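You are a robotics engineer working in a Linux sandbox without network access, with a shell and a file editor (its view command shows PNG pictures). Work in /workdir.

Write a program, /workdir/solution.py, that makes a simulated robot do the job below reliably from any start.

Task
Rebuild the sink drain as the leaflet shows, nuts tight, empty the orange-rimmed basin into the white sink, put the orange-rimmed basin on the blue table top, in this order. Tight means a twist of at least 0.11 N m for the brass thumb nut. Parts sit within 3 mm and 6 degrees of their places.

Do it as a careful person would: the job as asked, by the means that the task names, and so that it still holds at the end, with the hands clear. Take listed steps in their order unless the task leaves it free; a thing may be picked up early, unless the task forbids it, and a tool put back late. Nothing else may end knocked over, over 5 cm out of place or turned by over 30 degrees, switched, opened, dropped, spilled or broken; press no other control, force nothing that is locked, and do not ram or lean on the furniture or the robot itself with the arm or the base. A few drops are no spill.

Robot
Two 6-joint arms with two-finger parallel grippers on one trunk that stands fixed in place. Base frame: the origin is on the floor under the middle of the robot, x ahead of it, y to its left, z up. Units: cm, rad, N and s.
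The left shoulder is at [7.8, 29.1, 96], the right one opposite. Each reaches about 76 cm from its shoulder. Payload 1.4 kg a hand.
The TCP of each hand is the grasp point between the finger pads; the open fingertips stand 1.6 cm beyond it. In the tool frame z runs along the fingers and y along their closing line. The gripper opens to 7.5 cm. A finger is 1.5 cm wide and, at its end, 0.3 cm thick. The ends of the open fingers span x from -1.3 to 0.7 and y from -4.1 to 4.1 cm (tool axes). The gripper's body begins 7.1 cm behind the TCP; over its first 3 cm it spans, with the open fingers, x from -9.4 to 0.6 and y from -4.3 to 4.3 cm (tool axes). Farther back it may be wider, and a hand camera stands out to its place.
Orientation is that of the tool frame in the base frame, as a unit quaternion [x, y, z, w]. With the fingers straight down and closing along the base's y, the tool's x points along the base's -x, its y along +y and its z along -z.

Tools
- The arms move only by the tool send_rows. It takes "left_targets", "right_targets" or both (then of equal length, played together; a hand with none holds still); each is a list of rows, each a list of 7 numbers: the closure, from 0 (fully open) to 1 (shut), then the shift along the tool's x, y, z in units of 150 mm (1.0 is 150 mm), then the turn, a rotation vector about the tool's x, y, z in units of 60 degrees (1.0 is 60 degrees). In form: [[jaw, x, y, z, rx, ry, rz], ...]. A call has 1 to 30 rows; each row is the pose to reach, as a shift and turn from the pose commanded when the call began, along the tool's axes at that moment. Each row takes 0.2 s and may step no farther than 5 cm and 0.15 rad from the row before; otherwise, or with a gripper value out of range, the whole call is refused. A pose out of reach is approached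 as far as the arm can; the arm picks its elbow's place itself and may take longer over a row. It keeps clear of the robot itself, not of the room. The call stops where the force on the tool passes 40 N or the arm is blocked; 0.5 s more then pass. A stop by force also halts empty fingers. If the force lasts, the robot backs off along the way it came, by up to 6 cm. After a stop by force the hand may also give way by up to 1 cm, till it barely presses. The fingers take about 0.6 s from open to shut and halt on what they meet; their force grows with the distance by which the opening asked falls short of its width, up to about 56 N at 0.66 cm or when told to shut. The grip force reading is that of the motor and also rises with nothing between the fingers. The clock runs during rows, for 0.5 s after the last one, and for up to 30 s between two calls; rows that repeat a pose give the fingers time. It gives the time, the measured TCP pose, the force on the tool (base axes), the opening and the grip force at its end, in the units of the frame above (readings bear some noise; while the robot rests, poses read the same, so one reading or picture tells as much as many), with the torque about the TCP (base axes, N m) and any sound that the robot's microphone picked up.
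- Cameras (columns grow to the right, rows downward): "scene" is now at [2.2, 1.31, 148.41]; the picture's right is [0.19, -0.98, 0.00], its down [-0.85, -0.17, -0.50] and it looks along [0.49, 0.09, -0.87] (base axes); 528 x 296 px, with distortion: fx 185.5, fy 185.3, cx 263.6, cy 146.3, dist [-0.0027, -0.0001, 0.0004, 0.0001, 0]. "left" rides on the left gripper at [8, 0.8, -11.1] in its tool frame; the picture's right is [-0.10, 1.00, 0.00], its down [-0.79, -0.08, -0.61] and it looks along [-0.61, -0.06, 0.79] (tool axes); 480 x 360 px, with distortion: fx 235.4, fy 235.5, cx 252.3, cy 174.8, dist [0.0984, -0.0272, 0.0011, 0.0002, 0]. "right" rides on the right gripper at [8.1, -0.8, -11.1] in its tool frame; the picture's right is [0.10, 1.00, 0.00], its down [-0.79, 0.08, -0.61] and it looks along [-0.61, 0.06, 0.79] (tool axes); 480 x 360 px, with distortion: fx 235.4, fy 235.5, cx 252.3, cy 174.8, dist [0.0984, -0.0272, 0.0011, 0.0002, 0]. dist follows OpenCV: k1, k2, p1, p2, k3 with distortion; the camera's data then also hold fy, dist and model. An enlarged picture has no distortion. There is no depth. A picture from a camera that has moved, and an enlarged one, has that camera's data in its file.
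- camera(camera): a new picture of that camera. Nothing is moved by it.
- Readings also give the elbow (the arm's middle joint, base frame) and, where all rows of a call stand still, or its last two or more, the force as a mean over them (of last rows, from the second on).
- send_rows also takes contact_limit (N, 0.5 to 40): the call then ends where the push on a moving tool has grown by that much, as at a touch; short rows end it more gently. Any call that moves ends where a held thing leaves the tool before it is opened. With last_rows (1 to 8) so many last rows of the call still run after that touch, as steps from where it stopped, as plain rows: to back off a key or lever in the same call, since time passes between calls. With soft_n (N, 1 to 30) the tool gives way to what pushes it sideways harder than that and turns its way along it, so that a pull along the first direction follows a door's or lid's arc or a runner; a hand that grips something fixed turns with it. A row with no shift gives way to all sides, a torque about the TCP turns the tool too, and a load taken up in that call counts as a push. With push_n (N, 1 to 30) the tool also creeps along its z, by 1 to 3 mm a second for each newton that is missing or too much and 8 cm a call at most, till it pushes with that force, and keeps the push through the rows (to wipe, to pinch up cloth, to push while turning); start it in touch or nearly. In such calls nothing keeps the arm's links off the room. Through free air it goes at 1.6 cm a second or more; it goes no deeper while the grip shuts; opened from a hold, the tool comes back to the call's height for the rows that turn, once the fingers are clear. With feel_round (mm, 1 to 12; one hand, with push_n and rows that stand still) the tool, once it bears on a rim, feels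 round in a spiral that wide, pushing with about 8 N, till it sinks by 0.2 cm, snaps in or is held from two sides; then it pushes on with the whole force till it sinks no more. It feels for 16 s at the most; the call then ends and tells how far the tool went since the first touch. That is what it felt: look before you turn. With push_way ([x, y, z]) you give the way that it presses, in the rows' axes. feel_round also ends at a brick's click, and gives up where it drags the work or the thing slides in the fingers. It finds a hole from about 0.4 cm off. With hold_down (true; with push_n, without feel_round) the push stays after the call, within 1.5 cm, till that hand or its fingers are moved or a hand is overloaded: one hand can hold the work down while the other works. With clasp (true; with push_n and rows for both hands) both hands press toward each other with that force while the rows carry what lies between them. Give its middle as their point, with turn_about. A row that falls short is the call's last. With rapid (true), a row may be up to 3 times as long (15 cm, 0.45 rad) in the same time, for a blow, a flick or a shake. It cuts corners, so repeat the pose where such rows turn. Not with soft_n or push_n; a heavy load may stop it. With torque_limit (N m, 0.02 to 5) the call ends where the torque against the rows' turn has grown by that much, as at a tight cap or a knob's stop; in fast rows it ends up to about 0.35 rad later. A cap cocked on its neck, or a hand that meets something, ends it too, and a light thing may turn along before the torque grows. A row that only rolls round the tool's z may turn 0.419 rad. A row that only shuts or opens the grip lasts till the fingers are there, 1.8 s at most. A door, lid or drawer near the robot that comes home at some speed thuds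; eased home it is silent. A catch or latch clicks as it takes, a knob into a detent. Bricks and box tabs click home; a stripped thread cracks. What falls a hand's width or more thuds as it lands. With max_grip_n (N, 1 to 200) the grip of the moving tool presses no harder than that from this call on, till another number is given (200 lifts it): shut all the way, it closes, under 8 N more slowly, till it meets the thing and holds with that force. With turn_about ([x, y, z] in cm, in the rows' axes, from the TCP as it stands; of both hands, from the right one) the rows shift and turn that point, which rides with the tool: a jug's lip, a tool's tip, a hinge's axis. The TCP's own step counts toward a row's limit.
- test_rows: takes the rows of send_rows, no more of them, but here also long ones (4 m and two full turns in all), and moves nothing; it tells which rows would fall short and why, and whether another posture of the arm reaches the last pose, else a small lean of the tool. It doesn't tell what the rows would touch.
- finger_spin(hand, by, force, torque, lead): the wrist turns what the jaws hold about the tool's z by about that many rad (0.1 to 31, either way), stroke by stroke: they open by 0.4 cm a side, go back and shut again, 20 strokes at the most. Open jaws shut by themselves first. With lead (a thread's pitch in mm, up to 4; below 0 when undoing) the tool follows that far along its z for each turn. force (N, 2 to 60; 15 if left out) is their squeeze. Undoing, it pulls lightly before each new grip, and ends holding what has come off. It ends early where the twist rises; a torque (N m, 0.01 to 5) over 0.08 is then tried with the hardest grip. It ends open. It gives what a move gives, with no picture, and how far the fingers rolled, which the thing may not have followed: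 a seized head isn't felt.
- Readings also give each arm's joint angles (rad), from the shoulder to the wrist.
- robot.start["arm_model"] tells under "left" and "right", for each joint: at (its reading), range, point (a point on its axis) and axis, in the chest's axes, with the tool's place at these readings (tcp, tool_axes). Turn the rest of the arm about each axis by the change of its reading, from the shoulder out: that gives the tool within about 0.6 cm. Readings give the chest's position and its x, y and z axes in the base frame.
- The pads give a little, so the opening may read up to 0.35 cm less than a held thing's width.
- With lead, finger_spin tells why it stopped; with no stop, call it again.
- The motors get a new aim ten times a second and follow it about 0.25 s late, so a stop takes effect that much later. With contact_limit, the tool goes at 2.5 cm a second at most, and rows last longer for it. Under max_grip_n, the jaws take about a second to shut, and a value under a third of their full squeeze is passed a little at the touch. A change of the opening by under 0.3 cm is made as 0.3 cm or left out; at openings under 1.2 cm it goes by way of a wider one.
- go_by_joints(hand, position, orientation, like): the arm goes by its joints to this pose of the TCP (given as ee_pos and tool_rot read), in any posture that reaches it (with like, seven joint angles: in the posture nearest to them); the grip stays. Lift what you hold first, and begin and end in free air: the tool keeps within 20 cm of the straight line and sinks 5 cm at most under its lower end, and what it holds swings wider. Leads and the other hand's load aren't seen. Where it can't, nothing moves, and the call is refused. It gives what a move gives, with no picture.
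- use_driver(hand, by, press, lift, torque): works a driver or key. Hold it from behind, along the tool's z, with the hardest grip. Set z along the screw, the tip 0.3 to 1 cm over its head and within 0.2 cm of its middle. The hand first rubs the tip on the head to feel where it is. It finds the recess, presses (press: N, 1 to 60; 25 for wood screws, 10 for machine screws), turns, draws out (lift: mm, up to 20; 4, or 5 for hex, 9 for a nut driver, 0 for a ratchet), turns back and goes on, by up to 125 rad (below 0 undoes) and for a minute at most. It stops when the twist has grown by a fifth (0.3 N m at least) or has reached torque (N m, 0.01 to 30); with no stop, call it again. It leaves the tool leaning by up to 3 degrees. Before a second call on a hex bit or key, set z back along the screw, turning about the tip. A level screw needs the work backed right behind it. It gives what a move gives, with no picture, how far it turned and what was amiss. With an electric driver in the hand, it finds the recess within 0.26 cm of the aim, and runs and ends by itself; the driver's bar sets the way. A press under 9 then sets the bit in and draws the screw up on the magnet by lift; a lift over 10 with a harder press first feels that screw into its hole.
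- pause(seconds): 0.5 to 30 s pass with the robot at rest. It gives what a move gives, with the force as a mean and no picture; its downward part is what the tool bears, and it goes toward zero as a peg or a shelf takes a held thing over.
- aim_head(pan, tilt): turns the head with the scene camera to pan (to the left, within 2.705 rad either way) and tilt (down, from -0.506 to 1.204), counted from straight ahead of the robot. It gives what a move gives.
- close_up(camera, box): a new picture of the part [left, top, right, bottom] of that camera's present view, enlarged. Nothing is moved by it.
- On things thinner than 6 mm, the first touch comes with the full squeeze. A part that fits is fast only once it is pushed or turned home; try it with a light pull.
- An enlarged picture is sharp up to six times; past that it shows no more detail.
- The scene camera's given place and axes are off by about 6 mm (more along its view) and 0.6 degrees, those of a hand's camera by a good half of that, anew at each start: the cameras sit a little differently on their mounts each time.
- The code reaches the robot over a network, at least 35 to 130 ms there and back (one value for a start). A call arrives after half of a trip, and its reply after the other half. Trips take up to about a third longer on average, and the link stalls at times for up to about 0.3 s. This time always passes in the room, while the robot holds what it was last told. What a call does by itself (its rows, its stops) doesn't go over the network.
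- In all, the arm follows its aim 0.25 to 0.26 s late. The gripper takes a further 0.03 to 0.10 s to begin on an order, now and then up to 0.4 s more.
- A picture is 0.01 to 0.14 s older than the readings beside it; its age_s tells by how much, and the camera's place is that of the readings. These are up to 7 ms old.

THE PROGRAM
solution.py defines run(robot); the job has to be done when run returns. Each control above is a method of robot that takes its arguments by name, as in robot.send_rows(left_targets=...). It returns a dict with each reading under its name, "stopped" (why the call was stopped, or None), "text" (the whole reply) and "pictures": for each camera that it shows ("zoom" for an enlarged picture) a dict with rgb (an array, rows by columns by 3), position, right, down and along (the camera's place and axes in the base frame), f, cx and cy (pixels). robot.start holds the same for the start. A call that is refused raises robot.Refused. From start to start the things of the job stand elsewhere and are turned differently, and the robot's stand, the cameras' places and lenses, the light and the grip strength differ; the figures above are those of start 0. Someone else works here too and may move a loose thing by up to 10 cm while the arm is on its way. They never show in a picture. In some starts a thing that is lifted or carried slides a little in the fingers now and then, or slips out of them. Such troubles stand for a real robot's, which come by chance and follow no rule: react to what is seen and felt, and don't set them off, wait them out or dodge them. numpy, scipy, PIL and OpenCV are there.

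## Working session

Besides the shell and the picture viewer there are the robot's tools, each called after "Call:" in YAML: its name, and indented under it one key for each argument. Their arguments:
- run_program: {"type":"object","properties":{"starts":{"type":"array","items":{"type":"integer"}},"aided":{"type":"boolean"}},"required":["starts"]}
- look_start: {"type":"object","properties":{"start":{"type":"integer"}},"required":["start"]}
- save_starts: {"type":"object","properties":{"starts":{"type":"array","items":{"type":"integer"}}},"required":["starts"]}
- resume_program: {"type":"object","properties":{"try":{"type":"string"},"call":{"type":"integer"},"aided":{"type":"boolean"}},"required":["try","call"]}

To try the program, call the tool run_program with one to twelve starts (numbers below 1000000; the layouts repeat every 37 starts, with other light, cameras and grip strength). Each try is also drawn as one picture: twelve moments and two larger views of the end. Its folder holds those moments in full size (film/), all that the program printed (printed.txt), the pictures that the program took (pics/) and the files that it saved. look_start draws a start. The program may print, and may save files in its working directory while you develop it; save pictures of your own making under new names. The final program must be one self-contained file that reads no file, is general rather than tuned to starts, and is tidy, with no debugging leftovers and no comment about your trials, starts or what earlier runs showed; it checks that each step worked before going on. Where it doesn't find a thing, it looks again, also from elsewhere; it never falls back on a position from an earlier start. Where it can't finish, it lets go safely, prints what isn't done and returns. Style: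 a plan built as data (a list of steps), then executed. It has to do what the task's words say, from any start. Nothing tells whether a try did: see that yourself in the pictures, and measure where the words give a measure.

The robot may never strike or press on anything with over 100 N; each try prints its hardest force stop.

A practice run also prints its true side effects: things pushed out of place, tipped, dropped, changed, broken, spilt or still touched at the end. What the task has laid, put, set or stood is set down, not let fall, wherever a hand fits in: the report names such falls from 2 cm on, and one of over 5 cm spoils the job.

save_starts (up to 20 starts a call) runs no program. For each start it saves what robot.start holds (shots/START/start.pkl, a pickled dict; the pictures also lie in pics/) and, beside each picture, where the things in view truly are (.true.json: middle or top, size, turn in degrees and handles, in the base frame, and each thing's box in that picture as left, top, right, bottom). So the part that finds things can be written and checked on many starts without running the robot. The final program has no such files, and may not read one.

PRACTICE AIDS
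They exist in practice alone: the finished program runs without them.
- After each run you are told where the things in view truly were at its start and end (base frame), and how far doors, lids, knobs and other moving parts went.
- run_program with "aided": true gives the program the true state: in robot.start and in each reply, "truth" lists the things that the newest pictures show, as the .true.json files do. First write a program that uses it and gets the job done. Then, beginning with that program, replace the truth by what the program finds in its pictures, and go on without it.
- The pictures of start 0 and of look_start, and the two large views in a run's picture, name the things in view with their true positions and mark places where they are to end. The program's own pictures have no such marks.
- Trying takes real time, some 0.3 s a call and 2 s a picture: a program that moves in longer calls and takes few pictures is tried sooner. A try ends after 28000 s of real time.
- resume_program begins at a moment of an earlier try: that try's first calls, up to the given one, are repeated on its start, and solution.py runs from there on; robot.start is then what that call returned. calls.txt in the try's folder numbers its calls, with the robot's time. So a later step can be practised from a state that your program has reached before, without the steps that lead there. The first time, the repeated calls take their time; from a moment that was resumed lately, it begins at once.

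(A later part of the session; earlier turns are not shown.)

```bash
cd /workdir/dev; cat src/a_base.py src/c_hand.py
```

```text
"""Rebuild a sink drain from its loose parts, then empty a basin into the sink.

Lengths are in cm and angles in rad, in the robot's base frame.  The arms do not stand where they
are read to, so each is first calibrated on the drain with its own camera, and every grip and fit
is aimed by matching the known circles of the parts to the edges in that camera's pictures.
"""
from dataclasses import dataclass
from functools import lru_cache

import cv2
import numpy as np
from scipy.optimize import least_squares
from scipy.spatial import ConvexHull
from scipy.spatial.transform import Rotation

# ------------------------------------------------------------------ the workplace

TABLE_Z = 74.0
RIM_Z = 74.4
FLOOR_Z = 67.0                          # of the sink, level with the drain's flange
SINK_INNER = np.array([19.3, 15.2])     # half sizes about the drain
SINK_OUTER = np.array([21.3, 17.2])
TABLE_FRONT, TABLE_BACK, TABLE_SIDE = 24.0, 45.0, 64.0      # the top's edges, from the drain
TAP = np.array([15.0, -6.0, 27.0])      # the spout's end, from the drain
FLANGE_RADIUS = 5.6
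BORE = [(4.82, 0.0), (3.05, -0.6), (2.6, -2.85)]        # radius and height of the drain's steps
STUDS = np.array([[0.0, 3.9, 0.0], [0.0, -3.9, 0.0]])
STUD_TOP = 1.05
BALL_RADIUS = 1.08
BASIN_RADIUS, BASIN_HEIGHT = 16.0, 11.6
UP = np.array([0.0, 0.0, 1.0])


@dataclass(frozen=True)
class Part:
    """A part's size, how it is gripped and where it belongs.  Heights are those of its foot."""
    radius: float
    height: float
    entry: float        # over the sink's floor, where it begins to go in
    seat: float         # over the sink's floor, in the finished drain
    drop: float         # how far above its seat it may be let go, where the fingers get no deeper
    ends: float         # how far above its foot the fingers end
    touch: float        # how far above their ends they touch it
    free_gap: float
    grip_gap: float     # wider than the free gap for a part that is gripped from inside

    @property
    def hollow(self):
        return self.grip_gap > self.free_gap


PARTS = {
    "cup": Part(2.25, 4.0, -0.3, -7.7, 1.5, 3.0, 1.0, 0.6, 2.45),
    "ball": Part(1.1, 2.2, -0.3, -7.3, 4.3, 0.85, 0.25, 3.6, 1.6),
    "ring": Part(2.9, 0.8, -0.3, -2.85, 0.6, 0.36, 0.44, 2.5, 4.3),
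    "funnel": Part(2.9, 3.4, -0.3, -4.75, 0.4, 3.0, 0.4, 1.6, 3.9),
    "sieve": Part(2.9, 1.5, -0.3, -2.35, 0.4, 0.75, 0.75, 0.6, 2.8),
    "grate": Part(4.7, 2.2, STUD_TOP, -0.5, 0.2, 1.0, 0.5, 3.0, 0.6),
    "nut": Part(0.9, 1.4, STUD_TOP, 0.3, 0.2, 0.6, 0.35, 3.2, 1.15),
}


class Trouble(Exception):
    """A step did not work out."""


# ------------------------------------------------------------------ geometry

def rot_x(a):
    c, s = np.cos(a), np.sin(a)
    return np.array([[1, 0, 0], [0, c, -s], [0, s, c]])


def rot_y(a):
    c, s = np.cos(a), np.sin(a)
    return np.array([[c, 0, s], [0, 1, 0], [-s, 0, c]])


def rot_z(a):
    c, s = np.cos(a), np.sin(a)
    return np.array([[c, -s, 0], [s, c, 0], [0, 0, 1]])


def turn(vector):
    return cv2.Rodrigues(np.asarray(vector, float))[0]


def turn_of(matrix):
    return Rotation.from_matrix(matrix).as_rotvec()


def norm(v):
    return float(np.linalg.norm(v))


def unit(v):
    return np.asarray(v, float) / np.linalg.norm(v, axis=-1, keepdims=True)


def wrap(angle, period=2 * np.pi):
    return (angle + period / 2) % period - period / 2


def ramp(x, zero, one):
    return np.clip((x - zero) / (one - zero), 0, 1)


def swing(a, b):
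    """The smallest rotation that takes direction a to direction b."""
    axis = np.cross(a, b)
    return turn(axis / max(norm(axis), 1e-12) * np.arctan2(norm(axis), a @ b))


def circle(radius, z=0.0, n=48):
    a = np.arange(n) * 2 * np.pi / n
    return np.c_[radius * np.cos(a), radius * np.sin(a), np.full(n, z)]


def drum(place, radius, height):
    """Points round the foot and the top of an upright cylinder."""
    return place + np.vstack([circle(radius, 0, 12), circle(radius, height, 12)])


def level_distance(points, place):
    return np.linalg.norm((np.asarray(points) - place)[..., :2], axis=-1)


class Pose:
    """A place p and axes R."""

    def __init__(self, p=(0, 0, 0), R=None):
        self.p = np.array(p, float)
        self.R = np.eye(3) if R is None else np.array(R, float)

    def __matmul__(self, other):
        return Pose(self.p + self.R @ other.p, self.R @ other.R)

    def __call__(self, points):
        return np.asarray(points, float) @ self.R.T + self.p

    def inverse(self):
        return Pose(-self.R.T @ self.p, self.R.T)

    def shifted(self, by):
        return Pose(self.p + by, self.R)

    def turned(self, R, about):
        return Pose(about + R @ (self.p - about), R @ self.R)

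    def steps_to(self, other, length, angle):
        """Even steps to another pose, none longer or turning more than given."""
        shift, rotation = other.p - self.p, turn_of(other.R @ self.R.T)
        count = int(max(norm(shift) / length, norm(rotation) / angle)) + 1
        return [Pose(self.p + shift * k / count, turn(rotation * k / count) @ self.R) for k in range(1, count)] + [other]

    @property
    def axis(self):
        return self.R[:, 2]

    @property
    def tilt(self):
        return float(np.arccos(np.clip(self.R[2, 2], -1, 1)))

    @property
    def yaw(self):
        return float(np.arctan2(self.R[1, 0], self.R[0, 0]))

    def with_yaw(self, yaw):
        return Pose(self.p, swing(UP, self.axis) @ rot_z(yaw))


# ------------------------------------------------------------------ kinematics

SIDE = {"left": 1, "right": -1}
JOINT_LOW = np.array([-2.583, -1.536, 0.035, -1.536, 0.035, -2.059])
JOINT_HIGH = np.array([3.019, 2.059, 3.054, 1.536, 3.107, 2.059])
SHOULDER_OUT = 2.0
UPPER_ARM = 26.4
FOREARM = np.array([24.5, 0.0, 6.0])
WRIST_LINK = 7.4
WRIST_TO_TCP = np.array([-4.4, 0.0, -16.63])
FINGERS_DOWN = np.diag([-1.0, 1.0, -1.0])
STRAIGHT_ELBOW = np.arctan2(FOREARM[2], FOREARM[0])


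def arm_root(side):
    return np.array([6.0, 30.0 * side, 96.0])


def chain(side, q):
    """The joints' places and axes, and the tool's pose, at joint angles q."""
    R = rot_z(-side * q[0])
    points = [arm_root(side)]
    points.append(points[-1] + SHOULDER_OUT * R[:, 0])
    points.append(points[-1] + R @ rot_y(q[1]) @ (UPPER_ARM * UP))
    points.append(points[-1] + R @ rot_y(q[1] + q[2] - np.pi / 2) @ FOREARM)
    axes = [-side * UP, R[:, 1], R[:, 1], R[:, 1]]
    R = R @ rot_y(q[1] + q[2] + q[3] - np.pi)
    points += [points[-1] - WRIST_LINK * R[:, 2]] * 2
    axes.append(side * R[:, 0])
    R = R @ rot_x(side * (q[4] - np.pi / 2))
    axes.append(side * R[:, 2])
    R = R @ rot_z(side * q[5])
    return np.array(points), np.array(axes), Pose(points[-1] + R @ WRIST_TO_TCP, R @ FINGERS_DOWN)


def forward(side, q):
    return chain(side, q)[2]


def inverse(side, pose):
    """The joint angles that give the tool this pose, or None."""
    R = pose.R @ FINGERS_DOWN
    wrist = pose.p - R @ WRIST_TO_TCP - arm_root(side)
    heading = np.arctan2(wrist[1], wrist[0])
    R = rot_z(-heading) @ R
    pitch, roll, spin = np.arctan2(R[0, 2], R[2, 2]), np.arcsin(np.clip(-R[1, 2], -1, 1)), np.arctan2(R[1, 0], R[1, 1])
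    out = np.hypot(wrist[0], wrist[1]) - SHOULDER_OUT + WRIST_LINK * np.sin(pitch)
    up = wrist[2] + WRIST_LINK * np.cos(pitch)
    fore = norm(FOREARM)
    cosine = (out ** 2 + up ** 2 - UPPER_ARM ** 2 - fore ** 2) / (2 * UPPER_ARM * fore)
    if abs(cosine) > 1:
        return None
    bend = np.arccos(cosine)
    shoulder = np.arctan2(out, up) - np.arctan2(fore * np.sin(bend), UPPER_ARM + fore * cosine)
    elbow = bend + STRAIGHT_ELBOW
    return np.array([-side * heading, shoulder, elbow, pitch + np.pi - shoulder - elbow,
                     side * roll + np.pi / 2, side * spin])


def joint_room(q):
    """How far the joints are from their ends and the elbow from being straight."""
    if q is None:
        return -1.0
    return float(min((q - JOINT_LOW).min(), (JOINT_HIGH - q).min(), 0.5 * (q[2] - STRAIGHT_ELBOW - 0.15)))


def weight_moments(side, q):
    """Roughly what the arm's own weight loads each joint with, in N m."""
    points, axes, tool = chain(side, q)
    places = np.array([points[1], (points[1] + points[2]) / 2, (points[2] + points[3]) / 2, points[3], points[4],
                       (2 * points[4] + tool.p) / 3])
    masses = np.array([0.0, 1.4, 1.0, 0.45, 0.4, 0.8])
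    beyond = np.cumsum(masses[::-1])[::-1]
    lever = np.cumsum((masses[:, None] * places)[::-1], 0)[::-1] - beyond[:, None] * points
    return 0.098 * (lever[:, 0] * axes[:, 1] - lever[:, 1] * axes[:, 0])


def hand_axes(heading, lean):
    """Fingers down, closing across the heading, their tips leaning along it."""
    return rot_z(heading) @ rot_y(-lean) @ FINGERS_DOWN


def heading_of(pose):
    return float(np.arctan2(-pose.R[0, 1], pose.R[1, 1]))


# ------------------------------------------------------------------ the gripper's shape

FULL_GAP = 7.5
TIP = np.array([0.0, 0.0, 1.6])         # middle of the fingers' ends, in the tool frame
FINGER_SECTIONS = [(1.6, -0.65, 0.7, 0.3), (0.1, -2.05, 0.71, 0.5), (-0.9, -2.95, 0.72, 0.72),
                   (-3.4, -5.3, 0.78, 1.6), (-6.7, -9.5, 0.85, 2.4)]        # z, x from, x to, thickness


def finger_corners(gap, which):
    return np.array([[x, which * (gap / 2 + t), z] for z, x0, x1, thick in FINGER_SECTIONS
                     for x in (x0, x1) for t in (0, thick)])


@lru_cache(None)
def hand_solids(gap):
    """The fingers and the gripper's body as convex solids: rows of planes, in the tool frame."""
    body = [[x, y, z] for x in (-9.6, 0.9) for y in (-6.5, 6.5) for z in (-6.7, -16.0)]
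    solids = [np.array(body)]
    for which in (-1, 1):
        corners = finger_corners(gap, which)
        solids += [corners[:12], corners[8:]]
    return [ConvexHull(s).equations for s in solids]


def hidden_by(solids, eye, points):
    """Which points are hidden from the eye by one of the convex solids."""
    hidden = np.zeros(len(points), bool)
    for planes in solids:
        start = planes[:, :3] @ eye + planes[:, 3] - 0.04
        slope = (points - eye) @ planes[:, :3].T
        reach = -start / np.where(np.abs(slope) < 1e-9, 1e-9, slope)
        enter = np.where(slope < 0, reach, -np.inf).max(1)
        leave = np.where(slope >= 0, reach, np.inf).min(1)
        hidden |= (enter < leave) & (enter < 1) & (leave > 0)
    return hidden


def drum_solid(pose, radius, height):
    return ConvexHull(pose(drum(0.0, radius, height))).equations


@lru_cache(None)
def finger_points(gap):
    """Points along the fingers' edges, in the tool frame."""
    points = []
    for which in (-1, 1):
        corners = finger_corners(gap, which).reshape(-1, 4, 3)
        points += [a + share * (b - a) for a, b in zip(corners, corners[1:]) for share in (0, 0.2, 0.4, 0.6, 0.8)]
    return np.vstack(points)


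BODY_POINTS = np.array([[x, y, z] for x in (-9.6, -4.4, 0.9) for y in (-6.5, -3, 0, 3, 6.5) for z in (-6.7, -9.5)]
                       + [[8 + x, y, z - 11.1] for x, z in ((1.9, 0), (-1.9, 0), (0, 1.9)) for y in (-2.1, 0, 2.1)])
HAND_POINTS = np.vstack([finger_points(4.0)[::3], BODY_POINTS])
CHEST = np.array([16.2, 43.1, 85.7])    # front, side and top of the beam that carries the arms


def body_clearance(side, pose):
    """How far the hand keeps from the robot's chest and from its own shoulder."""
    points = pose(HAND_POINTS)
    return float(min((np.abs(points) - CHEST).max(1).min(),
                     np.maximum(level_distance(points, arm_root(side)) - 5.5, points[:, 2] - 101.0).min()))


def finger_middle(lean, height):
    """How far the middle of a leaning finger lies ahead of its end, at a height above that end."""
    c, s = np.cos(lean), np.sin(lean)
    back = -(0.7 + s * height) / c
    front = 0.65 * c + (0.93 * c - s) * max(0.0, height - 0.65 * s) / (c + 0.93 * s)
    return (back + front) / 2


def grip_pose(kind, heading, lean):
    """The tool's pose on an upright part, from that part's foot."""
    part = PARTS[kind]
    ends = max(part.ends + 2.4 * max(0.0, part.touch - 0.5) * max(0.0, -lean), 0.12 + 0.7 * abs(np.sin(lean)))
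    ahead = -finger_middle(lean, max(0.1, part.touch + part.ends - ends))
    return Pose(ahead * rot_z(heading)[:, 0] + ends * UP, hand_axes(heading, lean)) @ Pose(-TIP)

# ------------------------------------------------------------------ an arm with its hand and camera

class Hand:
    """Moves one arm in true coordinates, and learns how these differ from its readings."""

    # joint zeros, shift of the whole arm, give under weight, camera's shift and turn
    SPREAD = np.r_[0.03, 0.03, 0.03, 0.06, 0.06, 0.08, [2.0] * 3, 0.002, 0.003, 0.01, 0.01, [0.4] * 3, [0.006] * 3]

    def __init__(self, link, name):
        self.link, self.name, self.side = link, name, SIDE[name]
        self.errors = np.zeros(len(self.SPREAD))
        self.mount = self.reading().inverse() @ View(link.first["pictures"][name]).read
        self.white = None
        self.sightings = []
        self.tip_in_camera = None
        self.closure = float(np.clip(1 - self.gap / FULL_GAP, 0, 1))
        self.load = self.held = None            # what it holds, and that thing's pose in the tool frame
        self.command = self.aim = self.reading()
        self.goal = self.pose()
        self.lag, self.sag = np.zeros(3), np.zeros(6)       # added to the command: to the place, to the joints

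    # ---- readings and the model

    def reading(self):
        last = self.link.last
        return Pose(last[self.name + "_ee_pos"], Rotation.from_quat(last[self.name + "_tool_rot"]).as_matrix())

    @property
    def gap(self):
        return float(self.link.last[self.name + "_finger_gap"])

    @property
    def grip_force(self):
        return float(self.link.last[self.name + "_grasp_force"])

    @property
    def force(self):
        return np.array(self.link.last[self.name + "_force"], float)

    def joints(self):
        return np.delete(np.array(self.link.last[self.name + "_joint angles"], float), 2)

    def joints_at(self, reading):
        """Joint angles for a pose near the present one, also where the elbow is nearly straight."""
        q = self.joints()
        for _ in range(4):
            points, axes, pose = chain(self.side, q)
            jacobian = np.vstack([np.cross(axes, pose.p - points).T, 20 * axes.T])
            miss = np.r_[reading.p - pose.p, 20 * turn_of(reading.R @ pose.R.T)]
            q = q + np.linalg.solve(jacobian.T @ jacobian + 0.01 * np.eye(6), jacobian.T @ miss)
        return q

    def joint_errors(self, moments, errors):
        return errors[:6] + np.r_[0, errors[9:13] * moments[1:5], 0]

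    def true_pose(self, q, errors=None, moments=None):
        errors = self.errors if errors is None else errors
        moments = weight_moments(self.side, q) if moments is None else moments
        return forward(self.side, q + self.joint_errors(moments, errors)).shifted(errors[6:9])

    def true_mount(self, errors=None):
        errors = self.errors if errors is None else errors
        return Pose(self.mount.p + errors[13:16], turn(errors[16:19]) @ self.mount.R)

    def pose(self):
        return self.true_pose(self.joints_at(self.reading()))

    def joints_for(self, pose):
        q = inverse(self.side, pose.shifted(-self.errors[6:9]))
        return None if q is None else q - self.joint_errors(weight_moments(self.side, q), self.errors)

    def room(self, pose):
        """Above 0 where the arm can take the pose; about 0.3 is ample."""
        q = self.joints_for(pose)
        room = joint_room(q)
        if room < -0.1 or level_distance(pose.p, arm_root(self.side)) > 38:
            return room
        return min(room, (body_clearance(self.side, forward(self.side, q)) - 0.5) / 10)

    def bearing(self, point):
        """The heading from the arm's root to a point."""
        return float(np.arctan2(point[1] - 30.0 * self.side, point[0] - 6.0))

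    # ---- pictures and calibration

    def look(self, around=None, zoom=4.0):
        """A picture of the hand's camera; enlarged round some points, if given."""
        if around is None:
            view = View(self.link.picture(self.name), self.white)
        else:
            whole = View(self.link.first["pictures"][self.name])
            whole.camera = self.pose() @ self.true_mount()
            view = View(self.link.picture(self.name, whole.box_round(around, zoom)), self.white)
        view.joints = self.joints_at(view.read @ self.mount.inverse())
        view.solids = hand_solids(round(self.gap, 1))
        self.place(view)
        return view

    def place(self, view):
        view.tool = self.true_pose(view.joints)
        view.camera = view.tool @ self.true_mount()

    def find_tips(self):
        """Measure where the fingers' ends are for the camera, from two openings.  True if these agree."""
        seen = []
        for gap in (2.0, FULL_GAP):
            self.set_gap(gap, rows=3)
            view = self.look(self.pose()([[0.7, y, z] for y in (-4.8, 4.8) for z in (3.5, -1.0)]))
            for which in (-1, 1):
                end = finger_corner(view, which, self.gap)
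                if end is None:
                    return False
                seen.append((which, self.gap, (end - view.middle) / view.focal))

        def misses(x):
            ends = np.array([x[:3] + self.mount.R.T @ [0.7, which * (gap / 2 + x[3]), 0.0]
                             for which, gap, _ in seen])
            slant = np.array([[0, which * gap / 2 * x[4]] for which, gap, _ in seen])
            return np.r_[(ends[:, :2] + slant - ends[:, 2:] * [ray for *_, ray in seen]).ravel(), (x[3] - 0.3) * 0.1]

        found = least_squares(misses, np.r_[self.mount.inverse()(TIP), 0.3, 0.0])
        if np.abs(found.fun).max() > 0.04 or norm(self.mount(found.x[:3]) - TIP) > 1.6:
            return False
        self.tip_in_camera = found.x[:3]
        return True

    def note(self, view, drain, studs):
        """Keep a sighting of the drain, with the direction of its studs if they were seen."""
        unmodelled = np.diag([0.12, 0.12, 0.12, 0.006, 0.006]) ** 2
        covariance = np.linalg.inv(drain.weight / 4 + np.diag([1e-3, 1e-3, 1e-3, 1.0, 1.0])) + unmodelled
        whiten = np.diag([0.0] * 5 + [0.0 if studs is None else 100.0])
        whiten[:5, :5] = np.linalg.inv(np.linalg.cholesky(covariance))
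        seen = view.camera.inverse() @ drain.pose.with_yaw(0.0 if studs is None else studs - np.pi / 2)
        self.sightings.append((view.joints, weight_moments(self.side, view.joints), seen, whiten))

    def calibrate(self, drain):
        """Fit the arm's errors to all sightings so far."""
        home = inverse(self.side, Pose([35.0, 15.0 * self.side, 85.0], FINGERS_DOWN))
        home_moments, home_place = weight_moments(self.side, home), forward(self.side, home).p

        def misses(x):
            errors = x * self.SPREAD
            mount = self.true_mount(errors)
            out = [x, (self.true_pose(home, errors, home_moments).p - home_place) / [1.6, 1.6, 0.6]]
            if self.tip_in_camera is not None:
                out.append((mount(self.tip_in_camera) - TIP) / 0.01)
            for q, moments, seen, whiten in self.sightings:
                thing = self.true_pose(q, errors, moments) @ mount @ seen
                out.append(whiten @ np.r_[thing.p - drain, -thing.axis[1], thing.axis[0], thing.yaw])
            return np.concatenate(out)

        self.errors = least_squares(misses, self.errors / self.SPREAD, loss="soft_l1", f_scale=2.0,
                                    max_nfev=15).x * self.SPREAD
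        self.goal = self.pose()

    # ---- moving

    def send(self, readings, **options):
        """Send poses, given as they should read, to the arm.  True if none was cut short."""
        commands = [self.command]
        for self.aim in readings:
            q = inverse(self.side, self.aim) if self.sag.any() else None
            commands += commands[-1].steps_to((self.aim if q is None else forward(self.side, q + self.sag)).shifted(self.lag), 4.8, 0.145)
        for first in range(1, len(commands), 30):
            steps = [self.command.inverse() @ command for command in commands[first:first + 30]]
            rows = [[self.closure] + np.r_[step.p / 15, turn_of(step.R) * 3 / np.pi].tolist() for step in steps]
            reply = self.link.call("send_rows", **{self.name + "_targets": rows}, **options)
            if reply["stopped"] or "out of reach" in reply["text"]:
                self.command = self.aim = self.reading()
                self.goal, self.lag = self.pose(), np.zeros(3)
                return False
            self.command = commands[first + len(steps) - 1]
        return True

    def reading_for(self, pose):
        q = self.joints_for(pose)
        if q is None:
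            raise Trouble("a pose is out of the %s arm's reach" % self.name)
        return forward(self.side, q)

    def follow(self, poses, speed=12.0, rest=0, **options):
        """Go through true poses on straight lines, at speed cm/s."""
        readings = [self.aim]
        for pose in poses:
            readings += readings[-1].steps_to(self.reading_for(pose), 0.2 * speed, min(0.13, 0.015 * speed))
        self.goal = poses[-1]
        return self.send(readings[1:] + readings[-1:] * rest, **options)

    def move(self, pose, speed=12.0, rest=0, **options):
        return self.follow([pose], speed, rest, **options)

    def way_to(self, pose):
        """The poses that the hand passes when all joints turn evenly to a pose."""
        start, end = self.joints_at(self.aim), self.joints_for(pose)
        if joint_room(end) < -0.05:
            raise Trouble("a pose is out of the %s arm's reach" % self.name)
        count = int(max(np.abs(end - start).max() / 0.08, norm(pose.p - self.goal.p) / 2.5)) + 1
        return [self.true_pose(start + (end - start) * k / count) for k in range(1, count)] + [pose]

    def creep(self, pose, point=TIP, gain=(0.5, 0.5, 0.5)):
        """A short step to a pose; what a point of the hand then falls short goes into the next command."""
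        if not self.move(pose, 2.5):
            raise Trouble("the %s hand was stopped" % self.name)
        miss = pose(point) - self.pose()(point)
        self.lag += np.clip(miss, -0.6, 0.6) * gain
        return miss

    def bear(self, pose, speed=6.0):
        """A step with a heavy load; what the joints then give goes into the next command."""
        done = self.move(pose, speed, rest=1)
        if done:
            self.sag += np.clip(0.8 * (self.joints_for(pose) - self.joints_at(self.reading())), -0.06, 0.06)
        return done

    def ask_gap(self, gap):
        """Give the fingers a new opening with the next move."""
        self.closure = float(np.clip(1 - gap / FULL_GAP, 0, 1))

    def set_gap(self, gap, rows=2, **options):
        self.ask_gap(gap)
        return self.send([self.aim] * rows, **options)

    def holds(self):
        """Whether something keeps the fingers from the opening that was asked for."""
        return self.load is not None and abs(self.gap - FULL_GAP * (1 - self.closure)) > 0.17


class Link:
    """The robot, with its latest readings."""

    def __init__(self, robot):
        self.robot, self.first, self.last = robot, robot.start, robot.start

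    def call(self, control, **arguments):
        try:
            reply = getattr(self.robot, control)(**arguments)
        except self.robot.Refused as refusal:
            raise Trouble("%s was refused: %s" % (control, refusal)) from None
        if "left_ee_pos" in reply:
            self.last = reply
        return reply

    def picture(self, camera, box=None):
        if box is None:
            return self.call("camera", camera=camera)["pictures"][camera]
        return self.call("close_up", camera=camera, box=box)["pictures"]["zoom"]
```

```bash
cd /workdir/dev; cat src/d_site.py src/g_plan.py
```

```text
# ------------------------------------------------------------------ the robot at the sink

class Site:
    """The robot, and what it has learnt about where things are."""

    def __init__(self, robot):
        self.link = Link(robot)
        self.hands = {name: Hand(self.link, name) for name in SIDE}
        self.drain = self.white = self.leaflet = self.overview = None
        self.loose = []                 # (kind, foot) of the parts that stand about
        self.fitted = []                # kinds of the parts that are in the drain
        self.basin = None               # its pose where it was gripped

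    def other(self, hand):
        return self.hands["right" if hand.name == "left" else "left"]

    # ---- keeping clear

    def in_sink(self, points):
        """How far points lie inside the sink's walls."""
        return (SINK_INNER - np.abs(np.asarray(points)[..., :2] - self.drain[:2])).min(-1)

    def before_leaflet(self, points):
        foot = np.full(len(points), self.drain[0] + SINK_OUTER[0] + 1.0)
        if self.leaflet is not None:
            line = np.polyval(self.leaflet, points[:, 1])
            foot = np.where(points[:, 1] > self.drain[1] + SINK_OUTER[1], line, np.maximum(line, foot))
        foot = np.where(points[:, 1] > self.drain[1], foot + 0.3 * (points[:, 2] - TABLE_Z), self.drain[0] + TABLE_BACK)
        return foot - points[:, 0]

    def off_furniture(self, points):
        """How far points keep from the sink's walls and rim, and from the leaflet."""
        inside = self.in_sink(points)
        walls = np.max([inside, SINK_INNER[0] - SINK_OUTER[0] - inside, points[:, 2] - RIM_Z], 0)
        return float(np.minimum(walls, self.before_leaflet(points)).min())

    def off_ground(self, points):
        return float((points[:, 2] - np.where(self.in_sink(points) > 0, FLOOR_Z, TABLE_Z)).min())

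    def off_parts(self, points, but=None):
        """How far points keep from the loose parts, but for the one at a given place."""
        return min((float(np.maximum(level_distance(points, foot) - PARTS[kind].radius,
                                     points[:, 2] - foot[2] - PARTS[kind].height).min())
                    for kind, foot in self.loose if but is None or level_distance(foot, but) > 1.0), default=9.0)

    def clearance(self, pose, gap, but=None):
        """How far the hand keeps from all that is known, the ground under its fingers aside."""
        body = pose(BODY_POINTS)
        points = np.vstack([pose(finger_points(gap)), body])
        return min(self.off_furniture(points), self.off_ground(body), self.off_parts(points, but))

    def bore_clearance(self, pose, gap):
        """How far the fingers keep from the drain's steps, and from its studs."""
        points = pose(finger_points(gap)) - self.drain
        steps = min(np.maximum(radius - level_distance(points, 0.0), points[:, 2] - z).min() for radius, z in BORE)
        studs = pose.inverse()(self.drain + STUDS + STUD_TOP * UP)
        return float(steps), min(float((studs @ s[:, :3].T + s[:, 3]).max(1).min()) for s in hand_solids(gap)) - 0.25

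    def roof(self, points, margin):
        """The heights that points must keep on their way."""
        heights = np.where(self.in_sink(points) > 2.0, FLOOR_Z + 1.5, RIM_Z) + margin
        for kind, foot in self.loose:
            near = level_distance(points, foot) < PARTS[kind].radius + 2.5
            heights[near] = np.maximum(heights[near], foot[2] + PARTS[kind].height + 1.5)
        heights[points[:, 1] < self.drain[1] - SINK_INNER[1] - 1] = TABLE_Z + BASIN_HEIGHT + 3.0
        at_chest = (np.abs(points[:, :2]) < CHEST[:2] + 2.0).all(1)
        heights[at_chest] = np.maximum(heights[at_chest], CHEST[2] + 2.0)
        return heights

    # ---- getting about

    def raised(self, hand, pose, height):
        """The pose with the fingers' ends at a height at least, drawn in if the arm is too short for that."""
        pose = pose.shifted(UP * max(0.0, height - pose(TIP)[2]))
        inward = -rot_z(hand.bearing(pose.p))[:, 0]
        ways = [(d, 0.0) for d in np.arange(0, 8, 0.25)] + [(d, a) for a in (0.1, 0.2, 0.3, 0.45) for d in (0, 3, 6)]
        choices = (pose.turned(turn(np.cross(UP, inward) * lean), pose(TIP)).shifted(d * inward) for d, lean in ways)
        return next((choice for choice in choices if joint_room(hand.joints_for(choice)) > 0), pose)

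    def upright_way(self, hand, pose, heights):
        count = int(abs(heights[1] - heights[0]) / 2) + 2
        return [self.raised(hand, pose, z) for z in np.linspace(*heights, count)[1:]]

    def rise(self, hand, height, speed=8.0):
        if height > hand.goal(TIP)[2] + 0.05:
            hand.follow(self.upright_way(hand, hand.goal, (hand.goal(TIP)[2], height)), speed)

    def way_over(self, hand, pose):
        """Poses that lead to a pose over all that stands in between, no higher than they need."""
        shape, margin = HAND_POINTS, 5.0
        if hand.load is not None:
            part = PARTS[hand.load]
            shape, margin = np.vstack([shape, hand.held(drum(0.0, part.radius, part.height))]), 1.5
        poses = [hand.goal] + hand.way_to(pose)
        if len(poses) < 6 and level_distance(pose(TIP), hand.goal(TIP)) < 3:
            return poses[1:]
        needs = [p(TIP)[2] + (self.roof(p(shape), margin) - p(shape)[:, 2]).max() for p in poses]
        heights = [max(needs[max(0, k - 1):k + 2] + [p(TIP)[2]]) for k, p in enumerate(poses)]
        return (self.upright_way(hand, poses[0], (poses[0](TIP)[2], heights[0]))
                + [self.raised(hand, p, z) for p, z in zip(poses[1:], heights[1:])]
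                + self.upright_way(hand, pose, (heights[-1], pose(TIP)[2])))

    def travel(self, hand, pose, speed=14.0, alone=True):
        if alone:
            self.park(self.other(hand))
        hand.lag = np.zeros(3)
        for _ in range(3):
            arrived = hand.follow(self.way_over(hand, pose), speed)
            if hand.load is not None and not hand.holds():
                raise Trouble("the %s slipped out of the fingers" % hand.load)
            if arrived:
                return
            speed = 9.0
        raise Trouble("the %s arm did not get where it should" % hand.name)

    def park(self, hand):
        """Swing an arm aside, out of the head's view and the other arm's way."""
        heading = 1.15 * hand.side
        pose = Pose(arm_root(hand.side) + 24 * rot_z(heading)[:, 0] + 2 * UP, hand_axes(heading, 0.0))
        if norm(hand.goal.p - pose.p) < 3:
            return
        if self.drain is None:
            hand.follow(hand.way_to(pose), 20.0)
        else:
            self.travel(hand, pose, 20.0, alone=False)

    def view_pose(self, hand, point, heading, elevation, distance, above=0.25):
        """The hand's pose from which its camera sees a point, an angle above the picture's middle."""
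        sight = rot_z(heading) @ [np.cos(elevation), 0, -np.sin(elevation)]
        R = hand_axes(heading, np.pi / 2 - elevation + above - np.arccos(hand.mount.axis[2]))
        return Pose(point - distance * sight - R @ hand.mount.p, R)

    def go_to_see(self, hand, point, turned, elevation, distance):
        """Point the hand's camera at a point, as nearly in the given way as the arm can.  True if it can."""
        choices = (self.view_pose(hand, point, hand.bearing(point) + turned * share, elevation - lower, distance + farther)
                   for share in (1, 0.75, 0.5, 0.25, 0) for lower in (0, 0.1, 0.2, -0.2, -0.4) for farther in (0, 3, 6))
        pose = next((p for p in choices if hand.room(p) > 0.1 and self.clearance(p, FULL_GAP) > 2.0), None)
        if pose is not None:
            self.travel(hand, pose)
            hand.move(pose, rest=2)
        return pose is not None

    # ---- looking about

    def enlarged(self, points):
        """A picture of the head's camera, enlarged round some points."""
        if self.overview is None:
            self.overview = View(self.link.picture("scene"))
        return View(self.link.picture("scene", self.overview.box_round(points)), self.white)

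    def head_view(self, xs, ys, zs):
        """An enlarged picture of a box, with both arms out of the way."""
        for hand in self.hands.values():
            self.park(hand)
        return self.enlarged([[x, y, z] for x in xs for y in ys for z in zs])

    def parts_in(self, view):
        """The loose parts that a picture shows on the table and on the sink's floor, as (kind, foot)."""
        found = []
        table = grid(self.drain[:2] - (TABLE_FRONT + 1, SINK_OUTER[1] + 6), self.drain[:2] + (30, TABLE_SIDE), TABLE_Z, 0.25)
        floor = grid(self.drain[:2] - SINK_INNER - 4, self.drain[:2] + SINK_INNER + 4, FLOOR_Z, 0.25)
        through = floor + (view.camera.p - floor) * (RIM_Z - FLOOR_Z) / (view.camera.p[2] - FLOOR_Z)
        zones = [(table, (self.in_sink(table) < 0.3) & (self.before_leaflet(table.reshape(-1, 3)) > 0).reshape(table.shape[:2])),
                 (floor, (self.in_sink(floor) > 0) & (self.in_sink(through) > 0) & (level_distance(floor, self.drain) > 6.0))]
        for kind in ("grate", "sieve", "funnel", "cup", "ring", "ball", "nut"):
            scores = [patch_scores(view, kind, places) * allowed for places, allowed in zones]
            for _ in range((2 if kind == "nut" else 1) - self.fitted.count(kind)):
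                for other, foot in found:
                    for (places, _), score in zip(zones, scores):
                        score[level_distance(places, foot) < PARTS[other].radius + 0.9] = 0
                foot, score = max((best_patch(places, score) for (places, _), score in zip(zones, scores)),
                                  key=lambda patch: patch[1])
                if score > 0.5:
                    found.append((kind, foot))
        return found

    def survey(self):
        """See where the loose parts are now."""
        view = self.head_view(self.drain[0] + np.array([-25, 27]), self.drain[1] + np.array([-18, 65]), [TABLE_Z])
        if self.leaflet is None:
            self.leaflet = find_leaflet(view, self.drain)
        self.loose = self.parts_in(view)

    def search(self, kind):
        """Look for a part with the left hand's camera, where the head's may not see it."""
        hand = self.hands["left"]
        for x, y, z in ((-16, 26, TABLE_Z), (-14, 48, TABLE_Z), (8, 44, TABLE_Z), (8, 24, TABLE_Z), (-8, 0, FLOOR_Z)):
            if self.go_to_see(hand, np.r_[self.drain[:2] + (x, y), z], 0.6 * np.sign(x), 1.15, 30.0):
                seen = [(other, foot) for other, foot in self.parts_in(hand.look()) if other == kind]
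                if seen:
                    self.loose += seen
                    return


def find_drain(site):
    for pan, tilt in ((0.15, 1.0), (-0.2, 0.9), (0.5, 0.9)):
        site.link.call("aim_head", pan=pan, tilt=tilt)
        site.overview = None
        view = site.head_view((22, 68), (-28, 24), [FLOOR_Z])
        found = find_flange(view, (45.0, -2.0), 22.0)
        if found is not None:
            view.balance(found[1])
            flange = fit(view, "drain", Pose(found[0]), (0.6, 0.6, 0.02), 0.01)
            if flange.good():
                site.drain, site.white = np.r_[flange.pose.p[:2], FLOOR_Z], found[1]
                return site.survey()
    raise Trouble("the drain was not found")


def calibrate(site, name):
    """Look at the drain from several sides, and at the own fingers, to learn an arm's errors."""
    hand = site.hands[name]
    for way in ((0.0, 0.85, 28), (0.9, 0.95, 24), (-0.9, 0.95, 24), (0.0, 0.7, 19), (0.4, 0.7, 22), (-0.4, 0.8, 30)):
        if not site.go_to_see(hand, site.drain, *way):
            continue
        rough = not hand.sightings
        view = hand.look(site.drain + circle(13.0 if rough else 7.5))
        spot = find_flange(view, site.drain, 7.0 if rough else 4.0)
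        if spot is None:
            continue
        if hand.white is None:
            hand.white = spot[1]
            view.balance(hand.white)
        flange = fit(view, "drain", fit(view, "drain", Pose(spot[0]), 0.9, 0.05).pose, 0.9, 0.05)
        if not flange.good(0.7, 0.5):
            continue
        if hand.tip_in_camera is None:
            hand.find_tips()
        hand.note(view, flange, find_studs(view, flange.pose))
        hand.calibrate(site.drain)
        if len(hand.sightings) >= 4 and hand.tip_in_camera is not None:
            return
    if len(hand.sightings) < 2 or hand.tip_in_camera is None:
        raise Trouble("the %s arm could not be calibrated" % name)


# ------------------------------------------------------------------ the plan

def clear_hands(site):
    for hand in site.hands.values():
        site.park(hand)


PLAN = [
    ("find the drain", find_drain, ()),
    ("calibrate the right arm", calibrate, ("right",)),
    ("calibrate the left arm", calibrate, ("left",)),
    ("put in the trap cup", put_in, ("cup",)),
    ("put in the float ball", put_in, ("ball",)),
    ("put in the seal ring", put_in, ("ring",)),
    ("put in the dip funnel", put_in, ("funnel",)),
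    ("put in the hair sieve", put_in, ("sieve",)),
    ("put on the grate", put_in, ("grate",)),
    ("put on the first nut", put_in, ("nut", 0)),
    ("tighten the first nut", tighten, (0,)),
    ("put on the second nut", put_in, ("nut", 1)),
    ("tighten the second nut", tighten, (1,)),
    ("empty the basin into the sink", empty_basin, ()),
    ("put the basin on the table top", put_basin_down, ()),
    ("take the hands away", clear_hands, ()),
]


def give_up(site):
    """Set down whatever is held, and take the hands away."""
    for hand in site.hands.values():
        try:
            if hand.holds():
                put_basin_down(site) if hand.load == "basin" else set_aside(site, hand)
            hand.load = None
            site.park(hand)
        except Trouble as trouble:
            print("The %s hand is not clear: %s." % (hand.name, trouble))


def run(robot):
    site = Site(robot)
    for done, (_, step, arguments) in enumerate(PLAN):
        try:
            step(site, *arguments)
        except Trouble as trouble:
            give_up(site)
            print("Stopped, as %s.  Not done: %s." % (trouble, "; ".join(name for name, *_ in PLAN[done:])))
            return
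```

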